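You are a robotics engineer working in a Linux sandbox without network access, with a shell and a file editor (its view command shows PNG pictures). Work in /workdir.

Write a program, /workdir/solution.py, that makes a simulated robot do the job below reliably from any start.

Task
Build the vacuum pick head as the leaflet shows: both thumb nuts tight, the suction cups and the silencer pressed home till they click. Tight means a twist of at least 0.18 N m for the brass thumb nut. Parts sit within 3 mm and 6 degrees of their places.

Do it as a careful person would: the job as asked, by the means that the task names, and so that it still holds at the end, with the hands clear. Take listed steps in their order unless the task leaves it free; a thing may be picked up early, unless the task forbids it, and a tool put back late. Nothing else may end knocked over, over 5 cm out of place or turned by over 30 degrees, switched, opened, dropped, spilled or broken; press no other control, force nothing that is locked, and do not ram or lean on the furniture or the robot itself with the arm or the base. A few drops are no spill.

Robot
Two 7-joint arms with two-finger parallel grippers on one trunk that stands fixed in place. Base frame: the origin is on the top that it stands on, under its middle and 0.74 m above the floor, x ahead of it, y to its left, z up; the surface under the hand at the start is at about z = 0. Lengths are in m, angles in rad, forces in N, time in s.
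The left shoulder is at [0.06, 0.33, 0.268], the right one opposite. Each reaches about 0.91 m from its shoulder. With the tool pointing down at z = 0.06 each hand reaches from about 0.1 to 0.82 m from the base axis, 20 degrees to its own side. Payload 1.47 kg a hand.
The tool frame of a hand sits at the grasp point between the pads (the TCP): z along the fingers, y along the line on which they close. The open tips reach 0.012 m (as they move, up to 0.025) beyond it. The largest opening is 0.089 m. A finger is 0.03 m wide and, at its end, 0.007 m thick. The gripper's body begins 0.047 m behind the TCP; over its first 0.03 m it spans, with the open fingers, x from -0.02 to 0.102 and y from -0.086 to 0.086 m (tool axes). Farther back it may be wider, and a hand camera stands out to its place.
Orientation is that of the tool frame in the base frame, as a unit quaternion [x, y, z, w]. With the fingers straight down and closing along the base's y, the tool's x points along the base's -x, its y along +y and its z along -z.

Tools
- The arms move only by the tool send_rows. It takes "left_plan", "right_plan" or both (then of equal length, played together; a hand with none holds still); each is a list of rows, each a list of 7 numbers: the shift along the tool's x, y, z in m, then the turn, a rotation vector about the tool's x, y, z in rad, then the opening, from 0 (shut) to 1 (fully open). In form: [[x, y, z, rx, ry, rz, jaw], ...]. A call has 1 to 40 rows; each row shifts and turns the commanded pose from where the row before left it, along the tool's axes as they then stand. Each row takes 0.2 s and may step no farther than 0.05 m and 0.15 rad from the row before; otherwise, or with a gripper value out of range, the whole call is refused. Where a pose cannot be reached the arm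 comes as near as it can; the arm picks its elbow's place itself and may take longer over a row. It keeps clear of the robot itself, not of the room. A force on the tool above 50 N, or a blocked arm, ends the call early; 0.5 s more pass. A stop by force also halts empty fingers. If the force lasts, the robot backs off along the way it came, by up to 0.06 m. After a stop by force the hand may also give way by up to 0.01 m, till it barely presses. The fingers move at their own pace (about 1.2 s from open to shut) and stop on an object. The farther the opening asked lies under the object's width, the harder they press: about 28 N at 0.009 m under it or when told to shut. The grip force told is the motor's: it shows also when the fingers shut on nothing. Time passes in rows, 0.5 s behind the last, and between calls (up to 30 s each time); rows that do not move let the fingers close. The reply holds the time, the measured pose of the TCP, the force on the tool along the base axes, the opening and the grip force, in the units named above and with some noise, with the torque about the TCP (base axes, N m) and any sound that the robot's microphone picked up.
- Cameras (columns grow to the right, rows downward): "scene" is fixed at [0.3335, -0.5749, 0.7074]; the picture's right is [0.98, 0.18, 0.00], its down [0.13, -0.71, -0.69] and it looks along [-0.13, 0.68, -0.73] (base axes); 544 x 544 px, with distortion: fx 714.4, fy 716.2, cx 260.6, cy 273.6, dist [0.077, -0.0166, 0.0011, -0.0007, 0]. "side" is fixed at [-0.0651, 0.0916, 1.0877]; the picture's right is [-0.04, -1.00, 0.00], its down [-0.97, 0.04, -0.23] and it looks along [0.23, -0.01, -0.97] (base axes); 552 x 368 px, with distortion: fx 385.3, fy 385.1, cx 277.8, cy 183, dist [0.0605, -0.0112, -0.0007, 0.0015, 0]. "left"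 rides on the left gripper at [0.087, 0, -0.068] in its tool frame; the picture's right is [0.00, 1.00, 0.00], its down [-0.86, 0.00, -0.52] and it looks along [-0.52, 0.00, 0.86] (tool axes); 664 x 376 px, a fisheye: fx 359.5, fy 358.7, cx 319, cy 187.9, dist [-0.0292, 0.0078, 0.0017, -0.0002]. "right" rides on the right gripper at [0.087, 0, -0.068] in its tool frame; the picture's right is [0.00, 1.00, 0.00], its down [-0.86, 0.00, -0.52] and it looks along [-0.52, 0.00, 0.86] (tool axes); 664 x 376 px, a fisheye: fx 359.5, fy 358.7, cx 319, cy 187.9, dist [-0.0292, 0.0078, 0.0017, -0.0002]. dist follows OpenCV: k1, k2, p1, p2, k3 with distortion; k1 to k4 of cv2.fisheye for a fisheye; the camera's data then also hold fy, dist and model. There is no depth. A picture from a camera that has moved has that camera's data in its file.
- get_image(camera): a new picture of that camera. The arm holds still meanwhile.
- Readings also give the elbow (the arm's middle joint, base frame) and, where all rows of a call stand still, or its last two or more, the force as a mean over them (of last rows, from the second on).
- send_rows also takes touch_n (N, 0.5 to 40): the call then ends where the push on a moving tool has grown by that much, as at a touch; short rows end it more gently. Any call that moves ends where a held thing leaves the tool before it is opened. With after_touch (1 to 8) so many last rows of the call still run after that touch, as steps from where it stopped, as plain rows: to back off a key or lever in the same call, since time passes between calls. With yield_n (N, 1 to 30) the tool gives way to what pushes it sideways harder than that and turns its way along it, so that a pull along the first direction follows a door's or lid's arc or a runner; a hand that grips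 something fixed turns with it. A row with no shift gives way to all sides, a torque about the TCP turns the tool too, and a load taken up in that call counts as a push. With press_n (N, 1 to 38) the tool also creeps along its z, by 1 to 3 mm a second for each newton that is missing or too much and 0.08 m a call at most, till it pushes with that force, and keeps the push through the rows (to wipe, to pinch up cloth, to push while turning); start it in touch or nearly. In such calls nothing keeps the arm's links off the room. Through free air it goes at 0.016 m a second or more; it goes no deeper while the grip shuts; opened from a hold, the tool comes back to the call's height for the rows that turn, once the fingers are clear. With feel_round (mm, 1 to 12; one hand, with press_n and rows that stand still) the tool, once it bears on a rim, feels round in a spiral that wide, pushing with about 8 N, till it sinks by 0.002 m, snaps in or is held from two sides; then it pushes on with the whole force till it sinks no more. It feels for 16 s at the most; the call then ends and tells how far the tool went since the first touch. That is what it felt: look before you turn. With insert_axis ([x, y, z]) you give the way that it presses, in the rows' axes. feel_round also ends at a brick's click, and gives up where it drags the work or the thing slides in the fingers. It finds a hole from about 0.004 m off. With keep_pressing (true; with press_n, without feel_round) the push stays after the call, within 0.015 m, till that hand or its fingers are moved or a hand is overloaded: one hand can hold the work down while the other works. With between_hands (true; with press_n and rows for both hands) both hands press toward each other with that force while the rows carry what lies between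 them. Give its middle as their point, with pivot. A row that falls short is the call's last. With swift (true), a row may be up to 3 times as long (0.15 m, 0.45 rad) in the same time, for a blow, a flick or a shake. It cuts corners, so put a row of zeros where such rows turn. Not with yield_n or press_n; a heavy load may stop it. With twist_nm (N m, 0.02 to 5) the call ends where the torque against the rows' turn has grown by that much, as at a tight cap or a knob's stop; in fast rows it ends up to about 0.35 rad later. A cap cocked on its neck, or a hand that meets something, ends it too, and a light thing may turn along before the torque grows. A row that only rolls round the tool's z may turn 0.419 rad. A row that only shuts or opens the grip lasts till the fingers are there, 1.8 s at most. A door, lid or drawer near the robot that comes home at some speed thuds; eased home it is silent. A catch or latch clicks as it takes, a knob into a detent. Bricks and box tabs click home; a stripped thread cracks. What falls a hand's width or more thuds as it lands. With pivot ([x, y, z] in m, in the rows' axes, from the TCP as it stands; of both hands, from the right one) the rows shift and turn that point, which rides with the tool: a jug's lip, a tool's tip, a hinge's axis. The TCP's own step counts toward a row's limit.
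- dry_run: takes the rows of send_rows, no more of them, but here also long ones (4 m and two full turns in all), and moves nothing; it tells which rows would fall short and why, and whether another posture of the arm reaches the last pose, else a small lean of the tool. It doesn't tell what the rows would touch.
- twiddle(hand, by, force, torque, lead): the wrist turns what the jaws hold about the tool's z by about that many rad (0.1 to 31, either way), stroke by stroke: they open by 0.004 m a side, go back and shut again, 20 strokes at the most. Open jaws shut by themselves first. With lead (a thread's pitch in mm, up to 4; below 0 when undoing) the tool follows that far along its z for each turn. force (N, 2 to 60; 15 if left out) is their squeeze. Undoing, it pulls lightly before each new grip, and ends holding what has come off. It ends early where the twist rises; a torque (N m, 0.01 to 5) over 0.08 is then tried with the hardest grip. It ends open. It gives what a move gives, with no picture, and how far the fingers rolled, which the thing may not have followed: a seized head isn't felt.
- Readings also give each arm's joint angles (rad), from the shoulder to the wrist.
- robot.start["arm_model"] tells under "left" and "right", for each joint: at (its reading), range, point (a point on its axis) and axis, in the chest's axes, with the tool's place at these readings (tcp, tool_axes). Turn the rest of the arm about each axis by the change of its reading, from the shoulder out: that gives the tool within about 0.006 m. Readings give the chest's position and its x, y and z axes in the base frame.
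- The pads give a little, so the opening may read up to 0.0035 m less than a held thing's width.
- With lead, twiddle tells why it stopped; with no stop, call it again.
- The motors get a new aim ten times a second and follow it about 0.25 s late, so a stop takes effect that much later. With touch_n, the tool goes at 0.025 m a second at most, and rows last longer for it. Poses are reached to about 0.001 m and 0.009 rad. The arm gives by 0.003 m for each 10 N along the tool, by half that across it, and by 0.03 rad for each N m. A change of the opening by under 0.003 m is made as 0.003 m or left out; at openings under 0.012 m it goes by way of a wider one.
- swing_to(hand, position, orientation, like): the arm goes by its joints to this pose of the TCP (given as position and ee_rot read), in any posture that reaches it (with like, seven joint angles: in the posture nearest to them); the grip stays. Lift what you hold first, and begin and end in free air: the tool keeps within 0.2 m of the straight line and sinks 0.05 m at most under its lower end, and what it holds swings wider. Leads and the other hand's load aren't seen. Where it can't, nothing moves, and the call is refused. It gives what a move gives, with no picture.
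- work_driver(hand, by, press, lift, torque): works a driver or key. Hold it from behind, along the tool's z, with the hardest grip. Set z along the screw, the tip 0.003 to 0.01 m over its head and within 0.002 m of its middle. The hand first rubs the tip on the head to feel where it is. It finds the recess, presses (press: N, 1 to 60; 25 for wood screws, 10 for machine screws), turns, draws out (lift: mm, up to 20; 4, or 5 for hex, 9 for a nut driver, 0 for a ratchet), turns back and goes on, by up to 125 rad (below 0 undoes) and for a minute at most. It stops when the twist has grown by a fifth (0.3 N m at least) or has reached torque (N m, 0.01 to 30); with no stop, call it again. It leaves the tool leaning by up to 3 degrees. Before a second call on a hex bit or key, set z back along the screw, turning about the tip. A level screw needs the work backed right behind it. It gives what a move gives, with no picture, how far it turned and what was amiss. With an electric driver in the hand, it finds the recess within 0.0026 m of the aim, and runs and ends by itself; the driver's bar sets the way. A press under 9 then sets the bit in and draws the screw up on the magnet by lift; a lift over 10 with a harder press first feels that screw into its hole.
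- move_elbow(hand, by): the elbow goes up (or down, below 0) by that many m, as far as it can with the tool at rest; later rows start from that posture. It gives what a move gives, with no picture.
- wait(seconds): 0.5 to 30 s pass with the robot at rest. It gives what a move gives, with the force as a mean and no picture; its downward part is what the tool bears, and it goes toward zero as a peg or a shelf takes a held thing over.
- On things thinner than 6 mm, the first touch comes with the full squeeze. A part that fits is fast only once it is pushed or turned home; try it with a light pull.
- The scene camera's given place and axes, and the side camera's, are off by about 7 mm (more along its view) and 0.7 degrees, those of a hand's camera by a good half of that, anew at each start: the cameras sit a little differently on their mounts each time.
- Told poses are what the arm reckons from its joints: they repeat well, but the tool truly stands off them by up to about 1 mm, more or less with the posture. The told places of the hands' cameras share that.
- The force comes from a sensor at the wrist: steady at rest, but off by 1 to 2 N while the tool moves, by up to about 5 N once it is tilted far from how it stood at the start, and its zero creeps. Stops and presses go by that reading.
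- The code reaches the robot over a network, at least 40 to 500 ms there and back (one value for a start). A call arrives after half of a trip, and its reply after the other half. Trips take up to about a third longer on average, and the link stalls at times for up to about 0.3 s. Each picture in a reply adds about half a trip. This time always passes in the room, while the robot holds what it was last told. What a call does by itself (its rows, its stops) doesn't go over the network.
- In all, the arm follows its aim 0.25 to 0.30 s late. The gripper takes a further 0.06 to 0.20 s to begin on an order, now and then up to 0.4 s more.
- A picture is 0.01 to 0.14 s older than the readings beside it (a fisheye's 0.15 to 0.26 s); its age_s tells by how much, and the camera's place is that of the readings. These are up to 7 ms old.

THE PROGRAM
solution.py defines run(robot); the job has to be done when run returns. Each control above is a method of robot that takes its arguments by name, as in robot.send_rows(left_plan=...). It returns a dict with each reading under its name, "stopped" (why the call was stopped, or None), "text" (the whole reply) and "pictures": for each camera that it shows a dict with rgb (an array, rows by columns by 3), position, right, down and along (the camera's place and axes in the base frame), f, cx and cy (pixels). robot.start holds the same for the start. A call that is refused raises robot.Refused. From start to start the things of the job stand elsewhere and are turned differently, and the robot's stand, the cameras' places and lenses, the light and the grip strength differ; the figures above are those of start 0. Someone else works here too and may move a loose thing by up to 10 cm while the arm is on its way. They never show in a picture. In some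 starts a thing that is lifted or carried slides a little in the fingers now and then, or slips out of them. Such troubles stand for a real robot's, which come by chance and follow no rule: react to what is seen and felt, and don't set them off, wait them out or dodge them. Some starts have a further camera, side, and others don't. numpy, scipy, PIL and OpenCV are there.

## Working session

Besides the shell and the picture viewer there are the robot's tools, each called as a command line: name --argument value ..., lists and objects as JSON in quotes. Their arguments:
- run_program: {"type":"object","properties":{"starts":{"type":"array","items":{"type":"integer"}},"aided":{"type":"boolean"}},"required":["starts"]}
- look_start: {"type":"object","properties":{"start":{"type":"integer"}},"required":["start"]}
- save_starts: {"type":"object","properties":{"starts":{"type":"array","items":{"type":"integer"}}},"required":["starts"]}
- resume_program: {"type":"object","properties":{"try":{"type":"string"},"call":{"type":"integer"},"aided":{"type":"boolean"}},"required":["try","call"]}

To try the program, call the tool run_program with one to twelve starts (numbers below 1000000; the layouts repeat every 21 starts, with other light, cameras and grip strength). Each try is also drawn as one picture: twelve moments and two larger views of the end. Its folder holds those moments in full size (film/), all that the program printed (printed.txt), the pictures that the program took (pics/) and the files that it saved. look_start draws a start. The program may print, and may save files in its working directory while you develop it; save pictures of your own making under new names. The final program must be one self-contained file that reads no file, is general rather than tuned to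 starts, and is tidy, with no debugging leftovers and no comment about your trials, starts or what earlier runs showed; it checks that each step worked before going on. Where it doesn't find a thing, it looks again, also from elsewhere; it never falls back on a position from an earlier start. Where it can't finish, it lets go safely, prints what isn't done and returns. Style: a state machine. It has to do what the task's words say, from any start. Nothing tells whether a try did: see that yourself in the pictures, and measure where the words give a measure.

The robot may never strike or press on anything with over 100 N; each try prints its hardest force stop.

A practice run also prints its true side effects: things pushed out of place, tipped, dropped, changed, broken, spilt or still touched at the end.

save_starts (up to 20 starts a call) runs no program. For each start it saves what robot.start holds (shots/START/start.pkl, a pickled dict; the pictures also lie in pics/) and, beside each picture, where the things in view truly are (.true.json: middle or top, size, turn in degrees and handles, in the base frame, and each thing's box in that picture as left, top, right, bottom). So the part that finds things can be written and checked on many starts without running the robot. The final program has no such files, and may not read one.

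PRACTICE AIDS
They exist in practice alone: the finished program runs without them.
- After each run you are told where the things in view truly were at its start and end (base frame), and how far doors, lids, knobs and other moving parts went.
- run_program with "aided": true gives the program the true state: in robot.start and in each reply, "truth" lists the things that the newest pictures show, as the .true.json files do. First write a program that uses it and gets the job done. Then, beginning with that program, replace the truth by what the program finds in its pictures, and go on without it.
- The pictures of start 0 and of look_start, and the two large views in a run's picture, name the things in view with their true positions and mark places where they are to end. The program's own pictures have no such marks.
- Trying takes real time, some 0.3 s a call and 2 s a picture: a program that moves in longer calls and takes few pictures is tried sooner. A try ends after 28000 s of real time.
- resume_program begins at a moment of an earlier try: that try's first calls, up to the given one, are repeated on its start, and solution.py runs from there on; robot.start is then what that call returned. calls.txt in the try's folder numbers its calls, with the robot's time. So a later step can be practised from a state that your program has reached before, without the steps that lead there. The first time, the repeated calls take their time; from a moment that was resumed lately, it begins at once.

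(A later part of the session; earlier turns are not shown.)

```bash
cd /workdir && cat dev/d_plan.py
```

```text
# ------------------------------------------------------------ planning ways

FIXED_BEADS = np.vstack([POST_BEADS, base_beads("left"), base_beads("right")])
NO_LOAD = np.zeros((0, 4))
ROOMY, HIGH = 0.02, 0.33


def parked(hand):
    return around_base(hand, 0.38, rad(-130), 0.4)


def arm_beads(hand, joints):
    """Spheres that cover an arm and its hand."""
    tool, links = arm_at(hand, joints)
    return np.vstack([links, place_beads(tool, BODY_BEADS), place_beads(tool, finger_beads(WIDEST / 2))])


class Space:
    """What one arm has to keep clear of: the table, some things and the rest of the robot."""

    def __init__(self, hand, things, other_joints):
        self.hand, self.solids = hand, Solids.of(things)
        robot = np.vstack([FIXED_BEADS, arm_beads(OTHER[hand], other_joints)])
        self.tree, self.radii = cKDTree(robot[:, :3]), np.r_[robot[:, 3], 0]

    def room(self, points, enough):
        """Distance of points from the things and from the rest of the robot."""
        far, index = self.tree.query(points, 2, distance_upper_bound=enough + 0.05)
        return np.minimum(self.solids.distance(points, enough), np.min(far - self.radii[index], axis=-1))

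    def gap(self, joints, opening, load=NO_LOAD, low=False):
        """The room to spare for each set of joint angles; with low, the fingers may be at the table."""
        tools, links = arm_at(self.hand, joints)
        groups = [(place_beads(tools, np.vstack([finger_beads(opening), load])), 0.001, 0.004),
                  (place_beads(tools, BODY_BEADS), 0.007, 0.015), (links[:, BEAD_LINK > 2], 0.012, 0.015)]
        gaps = [np.full(len(tools), ROOMY)]
        for spheres, from_things, from_robot in groups:
            centres, radii = spheres[..., :3], spheres[..., 3]
            enough = radii.max() + from_things + ROOMY
            gaps.append(np.min(self.solids.distance(centres, enough) - radii, axis=1) - from_things)
            far, index = self.tree.query(centres, 2, distance_upper_bound=enough + 0.05)
            gaps.append(np.min(np.min(far - self.radii[index], axis=2) - radii, axis=1) - from_robot)
            if not low or spheres is not groups[0][0]:
                gaps.append(np.min(centres[..., 2] - radii, axis=1) - from_things)
        front = np.concatenate([groups[0][0][:, ::4], groups[1][0], links[:, BEAD_LINK == 6]], axis=1)[:, :, None]
        back = links[:, None, BEAD_LINK < 3]
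        apart = np.linalg.norm(front[..., :3] - back[..., :3], axis=-1) - front[..., 3] - back[..., 3]
        return np.min(gaps + [apart.min(axis=(1, 2)) - 0.015], axis=0)

    def free(self, start, end, opening, load, margin):
        """Whether a swing keeps its distance; near its ends it need be no roomier than they are."""
        count = int(np.abs(end - start).max() / 0.06) + 3
        way = np.linspace(start, end, count)
        gaps = self.gap(way, opening, load)
        steps = np.linalg.norm(np.diff(arm_at(self.hand, way)[0][:, :3, 3], axis=0), axis=1)
        gone = np.r_[0, np.cumsum(steps)]
        needed = np.minimum(gaps[0] + 0.1 * gone, max(gaps[-1], 0) + 0.1 * (gone[-1] - gone))
        return np.all(gaps >= np.minimum(needed, margin) - 0.002)

    def route(self, start, goal, opening, load=NO_LOAD):
        """The quickest chain of swings from joint angles to a tool pose, as joint angles."""
        stops = []
        for tool in (arm_at(self.hand, start)[0], goal):
            outward = np.r_[tool[:2, 3] - base_of(self.hand), 0]
            inward = unit(outward) * np.clip(np.linalg.norm(outward), 0.3, 0.45) - outward
            stops += [shifted(tool, pull * inward + max(rise, 0) * UP)
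                      for pull, rise in ((0, 0.07), (1, 0.07), (0, HIGH - tool[2, 3]), (1, HIGH - tool[2, 3]))]
        stops += [around_base(self.hand, 0.33, heading, HIGH) for heading in rad([-100, -50, 0, 45, 85])]
        joints, room = posture(self.hand, np.array([goal] + stops))
        nodes = np.vstack([joints[0], start, joints[1:][room[1:] > 0]])
        for margin in (ROOMY, 0.01, 0.003):
            queue, done = [(0.0, 0.0, [1])], set()
            while queue:
                _, spent, chain = heapq.heappop(queue)
                last = chain[-1]
                if last in done or (done and not self.free(nodes[chain[-2]], nodes[last], opening, load, margin)):
                    continue
                if last == 0:
                    return [piece for a, b in zip(chain, chain[1:]) for piece in self.pieces(nodes[a], nodes[b])]
                done.add(last)
                for n in set(range(len(nodes))) - done:
                    cost = spent + 1 + np.abs(nodes[n] - nodes[last]).max()
                    heapq.heappush(queue, (cost + np.abs(nodes[n] - nodes[0]).max() + (n > 0), cost, chain + [n]))
        raise Trouble("there is no free way for the arm")

    def pieces(self, start, end):
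        """A swing, halved till each piece stays near its straight line."""
        points = arm_at(self.hand, np.linspace(start, end, 13))[0][:, :3, 3]
        bulge = np.linalg.norm(points - np.linspace(points[0], points[-1], 13), axis=1).max()
        if bulge < 0.16 and points[:, 2].min() > min(points[0, 2], points[-1, 2]) - 0.035:
            return [end]
        return self.pieces(start, (start + end) / 2) + self.pieces((start + end) / 2, end)


# --------------------------------------------------------- planning errands

YAWS = rad(np.arange(0, 360, 15))
HALF_TURNS = about(2, [0, np.pi])
LEANS = rad([0, 15, -15, 30, -30, 45, 60])
RISE, BACK = 0.045, 0.04  # the hand hovers so far above its work, and so far back along the fingers
LIFT = 0.02               # a part leaves and meets the table straight up and down over this height
PLAY = 0.016              # the open fingers stand so much wider than a part
NUT_TIP = 7 / 6           # quarter turns from upright at which an overturned nut drops onto its rim
SPOTS = np.dstack(np.mgrid[-0.1:0.62:0.02, -0.84:0.85:0.02, 0:1][:, :, :, 0]).reshape(-1, 3)


def withdrawn(tool, rise=RISE, back=BACK):
    return shifted(tool @ lifted(-back), rise * UP)


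def alike(one, other):
    """Whether two tool poses are so near that what was seen from one holds for the other."""
    change = inverse(one) @ other
    return np.linalg.norm(change[:3, 3]) < 0.03 and np.linalg.norm(turn_of(change)) < 0.4


def lowest_corner(tool, width):
    """Height of the lowest corner of fingers that are shut on a width."""
    x, y, z, height = np.moveaxis(tool[..., 2, :], -1, 0)
    return height + tip(width) * z - HALF_FINGER * abs(x) - (width / 2 + 0.007) * abs(y)


def above(tool, kind, level):
    """A tool pose, raised if need be till the fingers that hold a kind are above a level."""
    return shifted(tool, np.maximum(level - lowest_corner(tool, kind.width), 0)[..., None] * UP)


def grasp(kind, lean, x, level):
    """The tool's pose over a stance, with the fingers' lowest corner at x and at a level."""
    return tool_at((x, 0, level), 0, lean) @ pose((np.copysign(HALF_FINGER, lean), 0, -tip(kind.width)))


def tipping_grasp(kind):
    """The grasp on a lying part with which its far end can be stood on the table."""
    return grasp(kind, rad(60), kind.top / 2 - 0.0165, 0.001)


def centred_grasp(kind, lean, shift, level, waist):
    rise, slope = max(waist - level, 0.002), np.tan(abs(lean)) + 1e-9
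    ahead = min(rise / slope, 2 * HALF_FINGER / np.cos(lean) - rise * slope)
    return grasp(kind, lean, shift - np.copysign(1, lean) * (ahead - rise * slope) / 2, level)


def upright_grasp(kind):
    return centred_grasp(kind, 0.0, 0.0, max(kind.levels[0], 0.0), kind.waist)


def grasps(thing):
    """The ways to take a thing, the best first: a cost, an opening and the tool's pose over its stance."""
    kind, quarters = thing.kind, attitude(thing) * thing.kind.round
    levels, waist = ([0.001], kind.width / 2) if quarters == 1 else (kind.levels, kind.waist)
    levels = levels[:1] if quarters else levels
    shifts = [0, 0.028, -0.028] if kind in (FILTER, GASKET) else [0, 0.012, -0.012] if kind is PLATE else [0]
    out = [(2 * abs(lean) + 0.4 * n + 15 * abs(shift), centred_grasp(kind, lean, shift, level, waist))
           for lean in LEANS for n, level in enumerate(levels) for shift in shifts]
    if quarters == 1 or (quarters and kind is not NUT):
        out.append((0.0, resting(kind, quarters) @ inverse(resting(kind, 1)) @ tipping_grasp(kind)))
    return sorted(((cost + toll, kind.width + play, tool) for cost, tool in out
                   for toll, play in ((0, PLAY), (0.6, 0.007))), key=lambda way: way[0])


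def spins_of(kind):
    return about(2, YAWS) if kind.round else HALF_TURNS


def frames_at(points, yaws):
    return shifted(np.tile(about(2, yaws), (len(points), 1, 1)), np.repeat(points, len(yaws), axis=0))


def apart(thing, other):
    spheres = place_beads(other.frame, other.beads())
    return np.min(Solids.of([thing]).distance(spheres[:, :3]) - spheres[:, 3])


def spread(frames, costs, count, step):
    """The indices of the cheapest frames that differ from each other."""
    costs, out = np.array(costs, float), []
    while len(out) < count and np.isfinite(costs).any():
        out.append(np.argmin(costs))
        unlike = (frames - frames[out[-1]])[:, :2] * [0.1, 0, 0, 1]
        costs[np.linalg.norm(unlike, axis=(1, 2)) < step] = np.inf
    return out


@dataclass
class Errand:
    """One part to be taken by one hand to its seat or, with no seat, to a free spot."""
    hand: str
    thing: Thing
    opening: float
    pick: np.ndarray            # the tool's pose as it grips
    hold: np.ndarray            # the part's frame in the tool's
    target: np.ndarray = None   # the part's frame where it is left
    seat: Seat = None
    cost: float = 0.0

    @property
    def place(self):
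        return self.target @ inverse(self.hold)


class Planner:
    """Chooses errands and places to look from, by what is known of the table."""

    def __init__(self, world, arm):
        self.world, self.arm = world, arm
        self.failures = []  # hands and tool poses that have let it down
        self.bed = None     # the manifold's frame, once that has been found fit for the work

    def space(self, hand, things):
        walls = [Thing(WALL, flat(easel.middle[0] + np.copysign(0.135, easel.middle[0]), 0))
                 for easel in self.world.of_kind(EASEL)]
        return Space(hand, things + walls, posture(OTHER[hand], parked(OTHER[hand]))[0])

    def toll(self, space, tools, opening, way=((0, 0),), load=NO_LOAD):
        """What it costs to bring the hand to each pose by a way of rises and retreats; inf if it can't."""
        costs, snug = np.zeros(len(tools)), np.zeros(len(tools))
        for rise, back in way:
            live = np.flatnonzero(np.isfinite(costs))
            joints, room = posture(space.hand, withdrawn(tools[live], rise, back))
            costs[live[room <= 0]] = np.inf
            live, joints, room = live[room > 0], joints[room > 0], room[room > 0]
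            if not len(live):
                return costs
            gap = space.gap(joints, opening, load, low=True)
            snug[live] = np.max([snug[live], 1.5 - 375 * gap, 0.3 - 20 * gap, 1 - 8 * room], axis=0)
            costs[live[gap < 0]] = np.inf
        if space.hand == self.arm.hand:
            costs[live] += 0.2 * np.minimum(np.abs(joints - self.arm.joints).max(axis=1) ** 0.5 * 2, 4)
        else:
            costs += 1.5
        for hand, failed in self.failures:
            unlike = np.linalg.norm((tools - failed)[:, :3] * [0.07, 0, 0.07, 1], axis=(1, 2))
            costs += 3.0 * (hand == space.hand) * np.maximum(1 - unlike / 0.06, 0)
        overhang = -self.world.inland(place_beads(tools, BODY_BEADS)).min(axis=1)
        return costs + snug + 20 * np.maximum(overhang, 0)

    def work_toll(self, space, tools, kind, opening, seat=None):
        """The same for poses in which the fingers take or leave a part, on a seat or elsewhere."""
        costs, live = np.full(len(tools), np.inf), lowest_corner(tools, kind.width) > -0.002
        if seat:
            tools = above(tools, kind, MANIFOLD.top + 0.002)
            live &= lean_of(tools) < (0.06 if kind is NUT else 0.6)
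        if live.any():
            way = [(0, 0), (0, BACK / 2), (0, BACK), (RISE if seat else LIFT, 0), (RISE, BACK)]
            costs[live] = self.toll(space, tools[live], opening, way, finger_beads(kind.width))
        return costs

    def picks(self, thing, hand, opening, over):
        """Errands that take a thing in one grasp: the best, or one for each hold that comes of it."""
        spins = HALF_TURNS if attitude(thing) == 1 else spins_of(thing.kind)
        tools = above(stance(thing) @ spins @ over, thing.kind, 0.0006)
        holds = inverse(tools) @ thing.frame
        if (Solids([(thing.kind, holds[0])]).distance(BODY_BEADS[:, :3]) - BODY_BEADS[:, 3]).min() < 0.004:
            return []
        costs = self.work_toll(self.space(hand, self.world.without(thing)), tools, thing.kind, opening)
        return [Errand(hand, thing, opening, tools[n], holds[n], cost=costs[n])
                for n in np.argsort(costs)[:2 if spins is HALF_TURNS else 1] if np.isfinite(costs[n])]

    def deliver(self, errand, targets, costs, seat=None):
        """An errand completed by the cheapest of some targets; its cost is inf if its hold allows none."""
        if not len(targets):
            return replace(errand, cost=np.inf)
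        space = self.space(errand.hand, self.world.without(errand.thing))
        costs = costs + self.work_toll(space, targets @ inverse(errand.hold), errand.thing.kind, errand.opening, seat)
        return replace(errand, target=targets[np.argmin(costs)], seat=seat, cost=errand.cost + costs.min())

    def errand(self, thing, offer, seat=None):
        """The cheapest errand that brings a thing to a target that is on offer for its hand, or None."""
        best, limit, offer = None, np.inf, functools.cache(offer)
        for cost, opening, over in grasps(thing):
            for hand in sorted(HANDS, key=lambda hand: hand != self.arm.hand):
                least = cost + (0.5 if hand == self.arm.hand else 3.0)
                for pick in self.picks(thing, hand, opening, over) if least < limit else []:
                    if cost + pick.cost + np.min(offer(hand)[1], initial=np.inf) < limit:
                        errand = self.deliver(replace(pick, cost=cost + pick.cost), *offer(hand), seat)
                        if errand.cost < limit:
                            best, limit = errand, errand.cost
        return best

    def ease(self, hand, points):
        """How freely an upright hand works at some points of the table, from 0 (not at all) to 1."""
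        space = self.space(hand, self.world.of_kind(EASEL))
        radius = np.linalg.norm(points[..., :2] - base_of(hand), axis=-1)
        room = np.minimum(*(space.room(points * [1, 1, 0] + z * UP, 0.13) for z in (0.12, 0.22)))
        return np.clip(np.min([(radius - .21) / .06, (.71 - radius) / .1, (room - .05) / .08], axis=0), 0, 1)

    def clearance(self, kind, frames, things):
        """The free room round a kind in each of some frames on the table."""
        half = kind.half_length - kind.width / 2
        points = carry(frames, beads((-half, 0, 0.008), (half, 0, 0.008), 0, 0.035)[:, :3])
        room = np.minimum(self.space(HANDS[0], things).room(points, 0.08), self.world.inland(points) - 0.02)
        return room.min(axis=-1) - kind.width / 2

    def free_targets(self, thing, hand, bed):
        """Frames with costs where a hand may leave a part, handy for its seat on a manifold in the frame bed."""
        kind, others, spins = thing.kind, self.world.without(thing), spins_of(thing.kind)
        place = carry(bed, (next((seat.x for seat in SEATS if seat.kind is kind), 0), 0, 0))
        wanted = {taker: self.ease(taker, place) + 0.001 for taker in HANDS}
        worth = self.ease(hand, SPOTS) * np.max([self.ease(taker, SPOTS) * wanted[taker] for taker in HANDS], axis=0)
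        yaws = YAWS[:1 if kind.round else 12]
        frames, worth = frames_at(SPOTS[worth > 0], yaws), np.repeat(worth[worth > 0], len(yaws))
        room = self.clearance(kind, frames, others + [Thing(MANIFOLD, bed)] * (kind is not MANIFOLD))
        costs = (np.where(room > 0.006, 40 * np.maximum(0.04 - room, 0), np.inf) - np.log(worth)
                 + 2 * np.linalg.norm(frames[:, :3, 3] - thing.middle, axis=1))
        chosen = spread(frames, costs, 7, 0.07)
        frames, costs = (frames[chosen, None] @ spins).reshape(-1, 4, 4), np.repeat(costs[chosen], len(spins))

        def onward(over):
            return np.array([self.work_toll(self.space(taker, others), frames @ over, kind, kind.width + PLAY)
                             for taker in HANDS])

        taking = onward(upright_grasp(kind)) - np.log([[wanted[taker]] for taker in HANDS])
        upright = costs + np.repeat(taking.reshape(2, -1, len(spins)).min(axis=(0, 2)), len(spins))
        if aslant(thing):
            return frames @ inverse(stance(thing)) @ thing.frame, upright
        if not attitude(thing):
            return frames, upright
        lying = costs + 4 + onward(HALF_TURNS[1] @ tipping_grasp(kind)).min(axis=0)
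        tips = (0, NUT_TIP if kind is NUT and attitude(thing) == 2 else 1, 2)
        return (np.vstack([frames @ resting(kind, quarters) for quarters in tips[:attitude(thing) + 1]]),
                np.concatenate([upright, lying, costs + 14][:attitude(thing) + 1]))

    def put_aside(self, thing, bed):
        """An errand that takes a part to a free spot, or else makes room round it; None if there is none."""
        near = sorted(self.world.loose(thing), key=lambda other: apart(thing, other))
        for part in self.riders(thing) or [thing] + [other for other in near if apart(thing, other) < 0.05]:
            errand = not self.riders(part) and self.errand(part, lambda hand: self.free_targets(part, hand, bed))
            if errand:
                return errand
        return None

    def riders(self, thing):
        return [other for other in self.world.loose(thing)
                if other.middle[2] > thing.middle[2] + 0.004 and apart(thing, other) < 0.002]

    def beds(self, manifold, seats):
        """Frames in which the manifold could be worked on, the best first; its present one may be among them."""
        loose = self.world.loose(manifold)
        fixed = self.world.without(manifold, *loose)
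        frames = frames_at(SPOTS[np.max([self.ease(hand, SPOTS) for hand in HANDS], axis=0) > 0], YAWS)
        room = self.clearance(MANIFOLD, frames, fixed)
        frames, room = np.vstack([manifold.frame[None], frames[room > 0.008]]), np.r_[1, room[room > 0.008]]
        eases = {x: np.array([self.ease(hand, carry(frames, (x, 0, 0))) for hand in HANDS])
                 for x in {0.0} | {seat.x for seat in seats}}

        def handling(thing, x):
            radii = np.linalg.norm(thing.middle[:2] - [base_of(hand) for hand in HANDS], axis=1)
            handed_over = 4.0 * (abs(radii - 0.46) > 0.28)[:, None]
            return np.min(np.where(eases[x] > 0, 1.5 * (1 - eases[x]), np.inf) + handed_over, axis=0)

        costs = 4 + handling(manifold, 0.0) + 2 * np.linalg.norm(frames[:, :3, 3] - manifold.middle, axis=1)
        costs += 60 * np.maximum(0.035 - room, 0)
        for thing in loose:
            spheres = place_beads(thing.frame, thing.beads())[::3 if thing.kind is GASKET else 1]
            local = np.abs((spheres[:, :3] - frames[:, None, :3, 3]) @ frames[:, :3, :2]) - [.137, .024]
            room = np.min(np.linalg.norm(np.maximum(local, 0), axis=-1) - spheres[:, 3], axis=1)
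            costs += np.where(room < 0.012, 4.5, 50 * np.maximum(0.035 - room, 0))
        costs[0] = 0
        for seat in seats:
            parts = self.world.of_kind(seat.kind) or [manifold]
            costs += handling(parts[SEATS.index(seat) % len(parts)], seat.x)
        return (frames[n] for n in spread(frames, costs, 16, 0.05) if self.workable(frames[n], seats, fixed))

    def workable(self, frame, seats, things):
        """Whether some hand can put a part on each of these seats of a manifold in this frame."""
        for seat in seats:
            built = Thing(MANIFOLD, frame, fitted={done: done.home for done in SEATS[:SEATS.index(seat)]})
            tools, opening = frame @ seat.place @ spins_of(seat.kind) @ upright_grasp(seat.kind), seat.kind.width + PLAY
            if all(np.isinf(self.work_toll(self.space(hand, things + [built]), tools, seat.kind, opening, seat).min())
                   for hand in HANDS):
                return False
        return True

    def bedding(self, manifold, seats):
        """The next errand toward a good place for the manifold, or None if it lies in one."""
        if self.bed is not None and np.abs(self.bed - manifold.frame).max() < 0.03:
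            return None
        beds = []
        for frame in self.beds(manifold, seats):
            beds.append(frame)
            if np.array_equal(frame, manifold.frame):
                self.bed = frame
                return None
            in_way = [thing for thing in self.world.loose(manifold) if apart(Thing(MANIFOLD, frame), thing) < 0.012]
            in_way += self.riders(manifold)
            errand = (self.put_aside(in_way[0], frame) if in_way
                      else self.errand(manifold, lambda hand: (frame[None], 0.0)))
            if errand:
                return errand
        errand = beds and self.put_aside(manifold, beds[0])
        if not errand:
            raise Trouble("there is no way to bring the manifold to a place fit for the work")
        return errand

    def toward(self, seat, manifold):
        """The next errand toward filling a seat, or toward finishing the part that is on it."""
        def to_seat(part):
            return self.errand(part, lambda hand: (manifold.frame @ seat.place @ spins_of(seat.kind), 0.0), seat)

        parts = sorted(self.world.of_kind(seat.kind), key=lambda part: distance(part.frame, self.arm.tool))
        errands = []
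        if seat in manifold.fitted:
            height, parts = manifold.fitted.pop(seat), []
            errands = [to_seat(Thing(seat.kind, manifold.frame @ lifted(height, seat.x), fresh=manifold.fresh))]
            manifold.fitted[seat] = height
        for part in [] if self.riders(manifold) else parts:
            if not (attitude(part) or aslant(part) or self.riders(part)):
                errands.append(to_seat(part))
                if errands[-1] and errands[-1].hand == self.arm.hand and errands[-1].cost < 4:
                    break
        if any(errands):
            return min(filter(None, errands), key=lambda errand: errand.cost)
        for part in self.riders(manifold) or parts:
            errand = self.put_aside(part, manifold.frame)
            if errand:
                return errand
        self.bed = None
        raise Trouble(f"there is no way to bring a {seat.kind.name} to its seat")

    def renewed(self, errand, manifold):
        """An errand whose part is in the hand, with its target checked or chosen anew."""
        errand, seat, options = replace(errand, cost=0.0), errand.seat, []
        if seat and manifold and not self.riders(manifold):
            options = [self.deliver(errand, manifold.frame @ seat.place @ spins_of(seat.kind), 0.0, seat)]
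        elif not seat and errand.target is not None:
            spot = stance(Thing(errand.thing.kind, errand.target))
            if self.clearance(errand.thing.kind, spot, self.world.things) > 0.003:
                options = [self.deliver(errand, errand.target[None], 0.0)]
        if not options or np.isinf(options[0].cost):
            bed = manifold.frame if manifold else errand.thing.frame
            options = [self.deliver(errand, *self.free_targets(errand.thing, errand.hand, bed))]
        if np.isinf(options[0].cost):
            raise Trouble(f"there is no place to leave the {errand.thing.kind.name}")
        return options[0]

    def lookout(self, errand):
        """The pose from which to look at a target: to one side of it if the part would hide it."""
        hover = withdrawn(errand.place)
        if errand.thing.kind.round:
            return hover
        tools = hover @ pose([(0, 0.076, 0), (0, -0.076, 0), (0, 0, 0)])
        load = place_beads(errand.hold, errand.thing.beads())
        space = self.space(errand.hand, self.world.things)
        return tools[np.argmin(self.toll(space, tools, errand.thing.kind.width, load=load) + [0, 0, 10])]

    def vantage(self, point, distance):
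        """A hand and a tool pose from which its camera has a clear view of a point; None if there is none."""
        tools = np.vstack([tool_at(point, YAWS, lean) @ lifted(-distance) for lean in rad([0, 20, -20, 40])])
        eyes, costs = carry(tools, MOUNT[:3, 3]), []
        for hand in HANDS:
            space = self.space(hand, self.world.things)
            hidden = space.room(np.linspace(eyes, 0.8 * point + 0.2 * eyes, 8), 0.02).min(axis=0) < 0.005
            costs.append(self.toll(space, tools, WIDEST) + np.where(hidden, np.inf, 2 * lean_of(tools)))
        hand, best = np.unravel_index(np.argmin(costs), np.shape(costs))
        return (HANDS[hand], tools[best]) if np.isfinite(costs[hand][best]) else None

    def leads(self, kind):
        """Points at which a missing kind may be found, each with the distance to look from."""
        world = self.world
        centre = world.lost_at.get(kind, self.arm.tool[:3, 3])
        points = SPOTS[(world.inland(SPOTS) > 0.01) & (self.space(self.arm.hand, world.of_kind(EASEL)).room(SPOTS, 0.02) > 0.01)]
        points = points[np.argsort(np.linalg.norm(points - centre, axis=1))][::3] + 0.01 * UP
        suspects = [thing for thing in world.loose() if kind.round and thing.kind.round and thing.seen_from > 0.3]
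        suspects.sort(key=lambda thing: (thing.kind.colour != kind.colour, -thing.seen_from))
        return ([(centre, 0.2)] * (kind in world.lost_at) + [(thing.middle, 0.11) for thing in suspects]
                + [(point, far) for far in (0.26, 0.15) for point in points])

    def stroke(self, arm, opening):
        """The wrist's angles between which the hand can roll where it stands."""
        angles = np.arange(-2.8, 2.81, 0.1)
        joints = np.c_[np.tile(arm.joints[:6], (len(angles), 1)), SIDE[arm.hand] * angles]
        blocked = angles[self.space(arm.hand, self.world.things).gap(joints, opening) < 0.001]
        return (min(arm.wrist, max(blocked[blocked < arm.wrist], default=-2.9) + 0.1),
                max(arm.wrist, min(blocked[blocked > arm.wrist], default=2.9) - 0.1))
```

```bash
cd /workdir && cat dev/e_arms.py dev/f_job.py dev/z_log.py; cat build.sh
```

```text
# ------------------------------------------------------------ driving an arm

GIVE = 0.0003  # how far the arm yields to each newton


class Arm:
    """One arm: the pose and opening it was last told, and its newest readings."""

    def __init__(self, robot, hand):
        self.robot, self.hand, self.clicked = robot, hand, False
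        self.note(robot.start)
        self.aim, self.width = self.tool, self.opening
        self.mount, self.tint = MOUNT, None

    def note(self, reply):
        def read(name):
            return np.array(reply[f"{self.hand}_{name}"], float)
        self.tool = pose(read("position"), Rotation.from_quat(read("ee_rot")).as_rotvec())
        self.joints, self.opening = read("joint angles"), float(read("opening"))
        self.wrist = SIDE[self.hand] * self.joints[6]  # grows as the tool turns about its z
        self.force, self.torque = read("force"), read("wrist_torque")
        self.clicked |= "snap" in str(reply.get("heard"))

    def call(self, control, **arguments):
        """Use a control and take its readings; tells whether it was stopped."""
        try:
            reply = getattr(self.robot, control)(**arguments)
        except self.robot.Refused as refusal:
            raise Trouble(f"{control} was refused: {refusal}") from refusal
        self.note(reply)
        if reply["stopped"]:
            self.aim = self.tool
        return bool(reply["stopped"])

    def plan(self, rows):
        jaw = min(self.width / WIDEST, 1.0)
        return {f"{self.hand}_plan": [[*map(float, row), jaw] for row in rows]}

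    def send(self, rows, **options):
        return self.call("send_rows", **self.plan(rows), **options)

    def rows(self, way, step):
        """Rows that lead in straight lines through some poses."""
        rows = []
        for start, end in zip([self.aim, *way], way):
            change = inverse(start) @ end
            shift, turn = change[:3, 3], turn_of(change)
            count = int(max(1, np.ceil(np.linalg.norm(shift) / step), np.ceil(np.linalg.norm(turn) / 0.14)))
            rows += [np.r_[carry(pose(turn=-turn * n / count), shift), turn] / count for n in range(count)]
        return rows

    def reaches(self, way):
        reply = self.robot.dry_run(**self.plan(self.rows(way, 0.03)))
        return "every row is in reach" in reply["text"]

    def move(self, *way, step=0.03):
        rows, self.aim = self.rows(way, step), way[-1]
        if self.send(rows) or distance(self.tool, self.aim) > 0.008:
            self.aim = self.tool
            raise Trouble("a move was cut short")

    def feel(self, goal, force, step=0.004):
        """Move toward a pose till the push grows by a force; tells whether it did."""
        rows, self.aim = self.rows([goal], step), goal
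        return self.send(rows, touch_n=force)

    def swing(self, joints, tool=None):
        tool = arm_at(self.hand, joints)[0] if tool is None else tool
        if self.call("swing_to", hand=self.hand, position=tool[:3, 3].tolist(), like=joints.tolist(),
                     orientation=Rotation.from_matrix(tool[:3, :3]).as_quat().tolist()):
            raise Trouble("a swing was stopped")
        self.aim = tool

    def travel(self, space, tool, load=NO_LOAD):
        *stops, end = space.route(self.joints, tool, self.opening, load)
        for joints in stops:
            self.swing(joints)
        self.swing(end, tool)

    def press(self, force, feeling):
        """Push straight down; if feeling, feel round for the way in first."""
        options = {"feel_round": 4} if feeling else {}
        if not self.send([np.zeros(6)] * (5 if feeling else 12), press_n=force,
                         insert_axis=(-self.aim[2, :3]).tolist(), **options):
            self.aim = shifted(self.tool, -GIVE * self.force[2] * UP)
            self.move(self.tool)

    def roll(self, angle, step, lead=0.0, **options):
        """Turn about the fingers' axis, following a thread's lead; tells whether it was stopped."""
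        count = int(abs(angle) / step) + 1
        row = np.array([0, 0, lead / (2 * np.pi), 0, 0, 1]) * angle / count
        self.aim = self.aim @ pose(row[:3] * count, row[3:] * count)
        return self.send([row] * count, **options)

    def grips(self, kind):
        return self.width == 0 and abs(self.opening - kind.width) < 0.004

    def grip(self, width):
        if abs(width - self.width) > 0.001:
            self.width = width
            self.send([np.zeros(6)])

    def picture(self):
        self.call("wait", seconds=0.5)
        return self.robot.get_image(camera=self.hand)["pictures"][self.hand]


# ----------------------------------------------------------------- the job

SURVEY_STOPS = [(64, 0.014), (11, 0.03), (-42, 0.06), (-95, WIDEST)]  # headings, and openings for calibrating
LEAD, TIGHT = 0.00125, 0.3  # of the studs' thread, and the twist given to the nuts
PUSH = {CUP: 24, SILENCER: 26}
MOST_TROUBLES, MOST_STEPS = 14, 160  # for each seat


class State(enum.Enum):
    SURVEY = enum.auto()    # look over the whole table and calibrate the hand cameras
    CHOOSE = enum.auto()    # decide on the next errand
    SEARCH = enum.auto()    # look elsewhere for a part that is missing
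    APPROACH = enum.auto()  # hover over the errand's part and look at it
    GRASP = enum.auto()
    CARRY = enum.auto()     # bring the part over its target and look at both
    SET_DOWN = enum.auto()
    INSERT = enum.auto()
    PRESS = enum.auto()
    SCREW = enum.auto()
    RELEASE = enum.auto()   # let go, back off and see whether the part stays
    RECOVER = enum.auto()
    FINISH = enum.auto()
    END = enum.auto()


class Job:
    """The state machine. One arm works at a time; the other one is parked."""

    def __init__(self, robot):
        self.arms = {hand: Arm(robot, hand) for hand in HANDS}
        self.arm = self.arms["right"]
        self.world = self.planner = self.errand = self.view = None
        self.todo = list(SEATS)
        self.holding = False
        self.way_out = []  # poses that lead the hand from its work back into free air
        self.leads = {}    # for each missing kind, the places that have yet to be looked at
        self.troubles = self.steps = self.tries = 0

    def run(self):
        state = State.SURVEY
        while state is not State.END:
            self.steps += 1
            if self.troubles > MOST_TROUBLES or self.steps > MOST_STEPS:
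                state = State.FINISH
            try:
                state = getattr(self, state.name.lower())()
            except Trouble as trouble:
                print(f"{state.name}: {trouble}")
                self.troubles += 1
                state = State.END if state is State.FINISH else State.RECOVER
        print("Not done: " + ", ".join(seat.name for seat in self.todo) if self.todo else "The pick head is built.")

    # What the states share.

    @property
    def manifold(self):
        return next(iter(self.world.of_kind(MANIFOLD)), None)

    def snapshot(self, arm):
        """A picture with the pose, the opening and the parts of the robot that go with it."""
        picture, other = arm.picture(), self.arms[OTHER[arm.hand]]
        own = arm_at(arm.hand, arm.joints)[1][BEAD_LINK < 3]
        return picture, arm.tool, arm.opening, np.vstack([FIXED_BEADS, arm_beads(other.hand, other.joints), own])

    def look(self):
        arm, errand = self.arm, self.errand
        self.view = View(*self.snapshot(arm), arm.mount, arm.tint)
        if self.holding:
            errand.thing.frame = arm.tool @ errand.hold
            found = fit_held(self.view, errand.thing)
            if found.quality > 0.5 and distance(found.frame, errand.thing.frame) > 0.0018 * errand.thing.kind.round:
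                errand.thing.frame, errand.hold = found.frame, inverse(arm.tool) @ found.frame
        self.world.look(self.view, [errand.thing] if self.holding else [])

    def travel(self, hand, tool):
        if hand != self.arm.hand:
            self.travel(self.arm.hand, parked(self.arm.hand))
            self.arm = self.planner.arm = self.arms[hand]
        load = place_beads(self.errand.hold, self.errand.thing.beads()) if self.holding else NO_LOAD
        self.arm.travel(self.planner.space(hand, self.world.things), tool, load)

    def descend(self, way, goal):
        """Go down to a goal by some poses, if the arm can; the same poses will lead it out again."""
        if not self.arm.reaches([*way, goal]):
            self.blame(goal, "the arm cannot go all the way down")
        self.way_out = way[::-1]
        self.arm.move(*way)

    def back_off(self):
        way, self.way_out = [tool for tool in self.way_out if tool[2, 3] > self.arm.aim[2, 3] + 0.001], []
        if way:
            self.arm.move(*way)

    def blame(self, tool, why):
        """Give up on a tool pose, so that the planner prefers others."""
        self.planner.failures.append((self.arm.hand, tool))
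        raise Trouble(why)

    def check_grip(self):
        if not self.arm.grips(self.errand.thing.kind):
            raise Trouble(f"the {self.errand.thing.kind.name} is not in the fingers")

    def short_of(self, height):
        """How far the held part's underside is above a height."""
        return self.arm.tool[2, 3] - self.errand.place[2, 3] + self.errand.seat.home - height

    def tick_off(self, seat):
        self.todo.remove(seat)
        self.troubles = self.steps = 0
        self.planner.failures.clear()

    def lacking(self):
        """The kinds of which fewer are known than the job still needs, the most urgent first."""
        fitted = self.manifold.fitted if self.manifold else {}
        needed = [MANIFOLD] + [seat.kind for seat in self.todo if seat not in fitted]
        return [kind for kind in dict.fromkeys(needed) if len(self.world.of_kind(kind)) < needed.count(kind)]

    # The states. Each returns the next one.

    def survey(self):
        for arm in self.arms.values():
            arm.move(shifted(arm.aim, max(HIGH - arm.aim[2, 3], 0.001) * UP))
        self.arm, other = sorted(self.arms.values(), key=lambda arm: arm.joints[0])
        views = []
        for arm, idle, stops in ((other, self.arm, SURVEY_STOPS), (self.arm, other, SURVEY_STOPS[::-1])):
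            idle.travel(Space(idle.hand, [], arm.joints), parked(idle.hand))
            shots = []
            for heading, opening in stops:
                tool = around_base(arm.hand, 0.33, rad(heading + 7 * self.troubles), HIGH, rad(12))
                arm.travel(Space(arm.hand, [], idle.joints), tool)
                arm.grip(opening)
                shots.append(self.snapshot(arm))
            arm.tint = table_colour([shot[0] for shot in shots])
            seen = [View(*shot, MOUNT, arm.tint) for shot in shots]
            arm.mount = calibrate(seen)
            for view in seen:
                view.aim(arm.mount)
            views += seen
        self.world = World(views)
        self.planner = Planner(self.world, self.arm)
        return State.CHOOSE

    def choose(self):
        if not self.todo:
            return State.FINISH
        self.leads = {kind: self.leads.get(kind) for kind in self.lacking()}
        if any(leads != [] for leads in self.leads.values()):
            return State.SEARCH
        seat, manifold = self.todo[0], self.manifold
        if not manifold or not (seat in manifold.fitted or self.world.of_kind(seat.kind)):
            print(f"No {seat.kind.name if manifold else MANIFOLD.name} is to be found.")
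            return State.FINISH
        self.errand = self.planner.bedding(manifold, self.todo) or self.planner.toward(seat, manifold)
        hover = withdrawn(self.errand.pick)
        if not (self.view and self.errand.hand == self.arm.hand and alike(hover, self.view.tool)):
            return State.APPROACH
        if not self.errand.thing.fresh:
            self.blame(self.errand.pick, f"the {self.errand.thing.kind.name} does not show clearly")
        return State.GRASP

    def search(self):
        kind = next(kind for kind, leads in self.leads.items() if leads != [])
        leads = self.leads[kind] = self.leads[kind] or self.planner.leads(kind)
        while leads:
            point, far = leads[0]
            vantage = self.planner.vantage(point, far)
            leads[:] = [(other, span) for other, span in leads if span != far or np.linalg.norm(other - point) > 0.05]
            if vantage:
                self.travel(*vantage)
                self.arm.grip(WIDEST)
                self.look()
                points = np.array([point] + [other for other, _ in leads])
                shown = self.view.shows(points, Solids.of(self.world.of_kind(*FLAT_KINDS)))[1:]
                leads[:] = [(other, span) for (other, span), seen in zip(leads, shown)
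                            if not seen or np.linalg.norm(other - self.view.eye) > span + 0.16]
                break
        return State.CHOOSE

    def approach(self):
        self.travel(self.errand.hand, withdrawn(self.errand.pick))
        self.arm.grip(self.errand.opening)
        self.look()
        return State.CHOOSE

    def grasp(self):
        arm, errand = self.arm, self.errand
        pick, kind = errand.pick, errand.thing.kind
        arm.grip(errand.opening)
        self.descend([withdrawn(pick), withdrawn(pick, 0), withdrawn(pick, 0, BACK / 2)], pick)
        if arm.feel(pick, 4) and distance(arm.tool, pick) > 0.002:
            self.blame(pick, f"the fingers met something above the {kind.name}")
        arm.grip(0)
        if not arm.grips(kind):
            self.blame(pick, f"the fingers shut on {arm.opening:.4f} m instead of the {kind.name}")
        errand.hold = shifted(errand.hold, carry(inverse(arm.tool), pick[:3, 3]) * [1, 0, 1])
        self.holding, self.tries, arm.clicked = True, 0, False
        if errand.thing not in self.world.things:
            height = self.manifold.fitted.pop(errand.seat)
            errand.target = shifted(arm.aim @ errand.hold, (errand.seat.home - height) * UP)
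            return State.INSERT
        self.world.things.remove(errand.thing)
        self.way_out = [withdrawn(pick, RISE if pick[2, 3] > 0.05 else LIFT, 0), withdrawn(pick)]
        self.back_off()
        self.check_grip()
        return State.CARRY

    def carry(self):
        self.tries += 1
        if self.tries > 4 and self.errand.seat:
            self.errand = self.planner.renewed(replace(self.errand, seat=None, target=None), self.manifold)
        planned = self.errand.place
        self.travel(self.errand.hand, self.planner.lookout(self.errand))
        self.check_grip()
        self.look()
        self.errand = errand = self.planner.renewed(self.errand, self.manifold)
        if not alike(errand.place, planned):
            return State.CARRY
        if errand.seat and not self.manifold.fresh:
            self.blame(planned, "the manifold does not show clearly")
        return State.INSERT if errand.seat else State.SET_DOWN

    def set_down(self):
        place = self.errand.place
        self.descend([withdrawn(place), withdrawn(place, LIFT, 0), withdrawn(place, 0.008, 0)], place)
        self.check_grip()
        self.arm.feel(shifted(place, -0.003 * UP), 3, 0.002)
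        if self.arm.tool[2, 3] > place[2, 3] + 0.006:
            self.errand.target = None
            self.blame(place, f"the {self.errand.thing.kind.name} met something above the table")
        return State.RELEASE

    def insert(self):
        arm, seat, place = self.arm, self.errand.seat, self.errand.place
        sunk = shifted(place, (seat.sunk - seat.home) * UP)
        if self.short_of(seat.entry) > 0.01:
            entry = withdrawn(place, seat.entry - seat.home + 0.004, 0)
            self.descend([withdrawn(place), withdrawn(place, RISE, 0), entry], sunk)
        self.way_out = [withdrawn(place, RISE, 0), withdrawn(place)]
        self.check_grip()
        if self.short_of(seat.sunk) > 0:
            arm.feel(shifted(sunk, -0.002 * UP), 3, 0.002)
        if seat.kind is not CUP and self.short_of(seat.sunk) > 0.0015:
            arm.press(8, feeling=True)
        self.check_grip()
        if seat.kind is not CUP and self.short_of(seat.sunk) > 0.002:
            self.blame(place, f"the {seat.kind.name} stays {1000 * self.short_of(seat.sunk):.1f} mm too high")
        return State.SCREW if seat.kind is NUT else State.PRESS if seat.kind in PUSH else State.RELEASE

    def press(self):
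        arm, seat = self.arm, self.errand.seat
        arm.press(PUSH[seat.kind], feeling=seat.kind is CUP)
        if not arm.clicked and self.short_of(seat.home) < 0.004:
            arm.press(PUSH[seat.kind] + 8, feeling=False)
        if not arm.clicked and not arm.feel(shifted(arm.aim, 0.005 * UP), 4, 0.0005):
            self.blame(self.errand.place, f"the {seat.kind.name} did not click and comes off")
        return State.RELEASE

    def screw(self):
        arm, errand, seat = self.arm, self.errand, self.errand.seat
        first, last = self.planner.stroke(arm, errand.opening)
        free_turn = 2 * np.pi * self.short_of(seat.home) / LEAD
        lowest, turned = errand.place[2, 3], 0.0
        self.holding, self.way_out = False, [withdrawn(errand.place)]
        self.manifold.fitted[seat] = seat.sunk
        while turned < free_turn + 20:
            start, angle = arm.wrist, last - arm.wrist
            lead = np.clip(2 * np.pi * (arm.aim[2, 3] - lowest) / max(angle, 0.1), 0, LEAD)
            stopped = angle > 0.1 and arm.roll(angle, 0.4 if turned + angle < free_turn - 3 else 0.2, lead, twist_nm=0.12)
            turned += arm.wrist - start
            for _ in range(10 * stopped):
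                if arm.torque[2] > TIGHT or arm.wrist > last + 0.1:
                    break
                arm.roll(0.05, 0.025)
            self.manifold.fitted[seat] = max(seat.home, seat.sunk - LEAD * turned / (2 * np.pi))
            if stopped and arm.torque[2] > 0.8 * TIGHT:
                return State.RELEASE
            arm.grip(NUT.width + 0.009)
            arm.roll(first - arm.wrist, 0.41)
            arm.grip(0)
            self.check_grip()
        raise Trouble("the thumb nut does not draw tight")

    def release(self):
        arm, errand, manifold = self.arm, self.errand, self.manifold
        thing, seat = errand.thing, errand.seat
        self.holding, self.way_out = False, [withdrawn(arm.aim, 0), withdrawn(arm.aim)]
        if seat:
            manifold.fitted[seat], manifold.seen_from = seat.home, 1.0
            if seat.kind.round:
                self.tick_off(seat)
        else:
            thing.frame = stance(replace(thing, frame=errand.target)) if aslant(thing) else errand.target
            self.world.things.append(thing)
        arm.grip(errand.opening)
        self.back_off()
        self.look()
        if seat in self.todo:
            self.world.check_seat(self.view, manifold, seat)
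            if abs(manifold.fitted.get(seat, 1) - seat.home) > 0.003:
                raise Trouble(f"the {seat.kind.name} does not show in its place")
            manifold.fitted[seat] = seat.home
            self.tick_off(seat)
        return State.CHOOSE

    def recover(self):
        arm = self.arm
        arm.call("wait", seconds=0.5)
        if not self.planner:
            return State.SURVEY
        if self.holding and not arm.grips(self.errand.thing.kind):
            self.holding = False
            self.errand.thing.frame = arm.tool @ self.errand.hold
            self.world.lose(self.errand.thing)
        if not self.holding and arm.width == 0:
            arm.grip(max(self.errand.opening, arm.opening + 0.007))
        self.back_off()
        if self.holding:
            self.errand = self.planner.renewed(self.errand, self.manifold)
            return State.CARRY
        self.look()
        return State.CHOOSE

    def finish(self):
        arm = self.arm
        if self.holding:
            start = arm.aim
            arm.feel(shifted(start, -min(start[2, 3], 0.15) * UP), 3)
            self.holding, self.way_out = False, [withdrawn(arm.aim, 0), withdrawn(arm.aim)]
        if arm.width == 0:
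            arm.grip(arm.opening + 0.01)
        self.back_off()
        if self.planner:
            self.travel(arm.hand, parked(arm.hand))
        return State.END


def run(robot):
    Job(robot).run()


# ---- development logging (not part of the final program)
import pickle, time, traceback
def run(robot):
    log=[]; last={}; tr=open('trace.txt','w',buffering=1); cpu=[time.process_time()]
    def say(*a): print(f"{last.get('clock',0):7.1f}",*a,file=tr)
    def f3(v): return '['+' '.join(f'{x:.4f}' for x in v)+']'
    class R:
        Refused=robot.Refused; start=robot.start
        def __getattr__(s,n):
            def f(**k):
                r=getattr(robot,n)(**k)
                if 'left_position' in r: last.update({a:v for a,v in r.items() if a not in('pictures','truth','text')})
                h=k.get('hand') or k.get('camera') or ('left' if 'left_plan' in k else 'right')
                if n=='get_image':
                    p=dict(r['pictures'][h]); p['png']=cv2.imencode('.png',p.pop('rgb'))[1]
                    log.append(dict(cam=h,pic=p,read=dict(last),truth=r.get('truth'),before=snap())); say('  picture',len(log)-1)
                elif n=='dry_run':
                    if 'every row is in reach' not in r['text']: say('  dry_run',r['text'][:300].replace('\n',' '))
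                elif n!='wait':
                    o={a:b for a,b in k.items() if a in('touch_n','press_n','feel_round','twist_nm')}
                    ex={a:b for a,b in r.items() if not a.startswith(('left','right','chest','stopped')) and a not in('text','truth','pictures','clock','head pan, tilt')}
                    say('  ',n,h[0],len(k.get(h+'_plan',[])),o or '',f3(r[h+'_position']),r[h+'_force'],r[h+'_wrist_torque'],r[h+'_opening'],np.round(r[h+'_joint angles'],1).tolist(),(r['stopped'] or '')[:110],ex or '')
                    if n=='swing_to' and np.abs(np.array(r[h+'_joint angles'])-k['like']).max()>.2: say('  POSTURE OFF',np.round(k['like'],1))
                return r
            return f
    job=Job(R())
    def pack(t): return dict(kind=t.kind.name,frame=t.frame.copy(),seen_from=t.seen_from,fresh=t.fresh,fitted={SEATS.index(s):z for s,z in t.fitted.items()})
    def snap():
        w=job.world; e=job.errand
        if not w: return None
        return dict(things=[pack(t) for t in w.things],missing=[pack(t) for t in w.missing],edges=w.edges,held=pack(e.thing) if job.holding else None,hold=e.hold.copy() if job.holding else None,todo=len(job.todo),mounts={h:a.mount for h,a in job.arms.items()},tints={h:a.tint for h,a in job.arms.items()})
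    look=job.look
    def look2():
        look(); log[-1]['after']=snap()
    job.look=look2
    for st in State:
        if st is State.END: continue
        def wrap_state(fn,name):
            def g():
                say(name); t=time.process_time()
                if name=='RELEASE' and job.errand.seat: say('  off',job.errand.seat.name,np.round(1e3*(inverse(job.errand.place)@job.arm.tool)[:3,3],1).tolist())
                try: nxt=fn()
                except Trouble as x: say('TROUBLE',name,x); print(f"[{last.get('clock',0):.0f} p{len(log)-1}]",end=' '); raise
                finally: cpu.append(time.process_time()-t)
                e=job.errand
                if name=='CHOOSE' and nxt in(State.APPROACH,State.GRASP): say('  errand',e.hand,e.thing.kind.name,'att',attitude(e.thing),'->',e.seat.name if e.seat else 'aside',f'cost {e.cost:.1f} open {e.opening:.3f} lean {np.degrees(np.arcsin(e.pick[2,0])):.0f}',f3(e.pick[:3,3]),f3(e.target[:3,3]),f'cpu {cpu[-1]:.1f}')
                return nxt
            return g
        setattr(job,st.name.lower(),wrap_state(getattr(job,st.name.lower()),st.name))
    try: job.run()
    except Exception: traceback.print_exc(limit=-4,file=tr); print(traceback.format_exc(limit=-3))
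    print(f"clock {last.get('clock')} pictures {len(log)} cpu {sum(cpu[1:]):.0f}")
    pickle.dump(log,open('log.pkl','wb'))
#!/bin/sh
# build.sh [final]
cd /workdir
if [ "$1" = final ]; then cat dev/[a-f]_*.py > solution.py; else cat dev/[a-f]_*.py dev/z_log.py > solution.py; fi
python -m pyflakes solution.py 2>/dev/null; python -c "import ast;ast.parse(open('solution.py').read())"; wc -l solution.py
```

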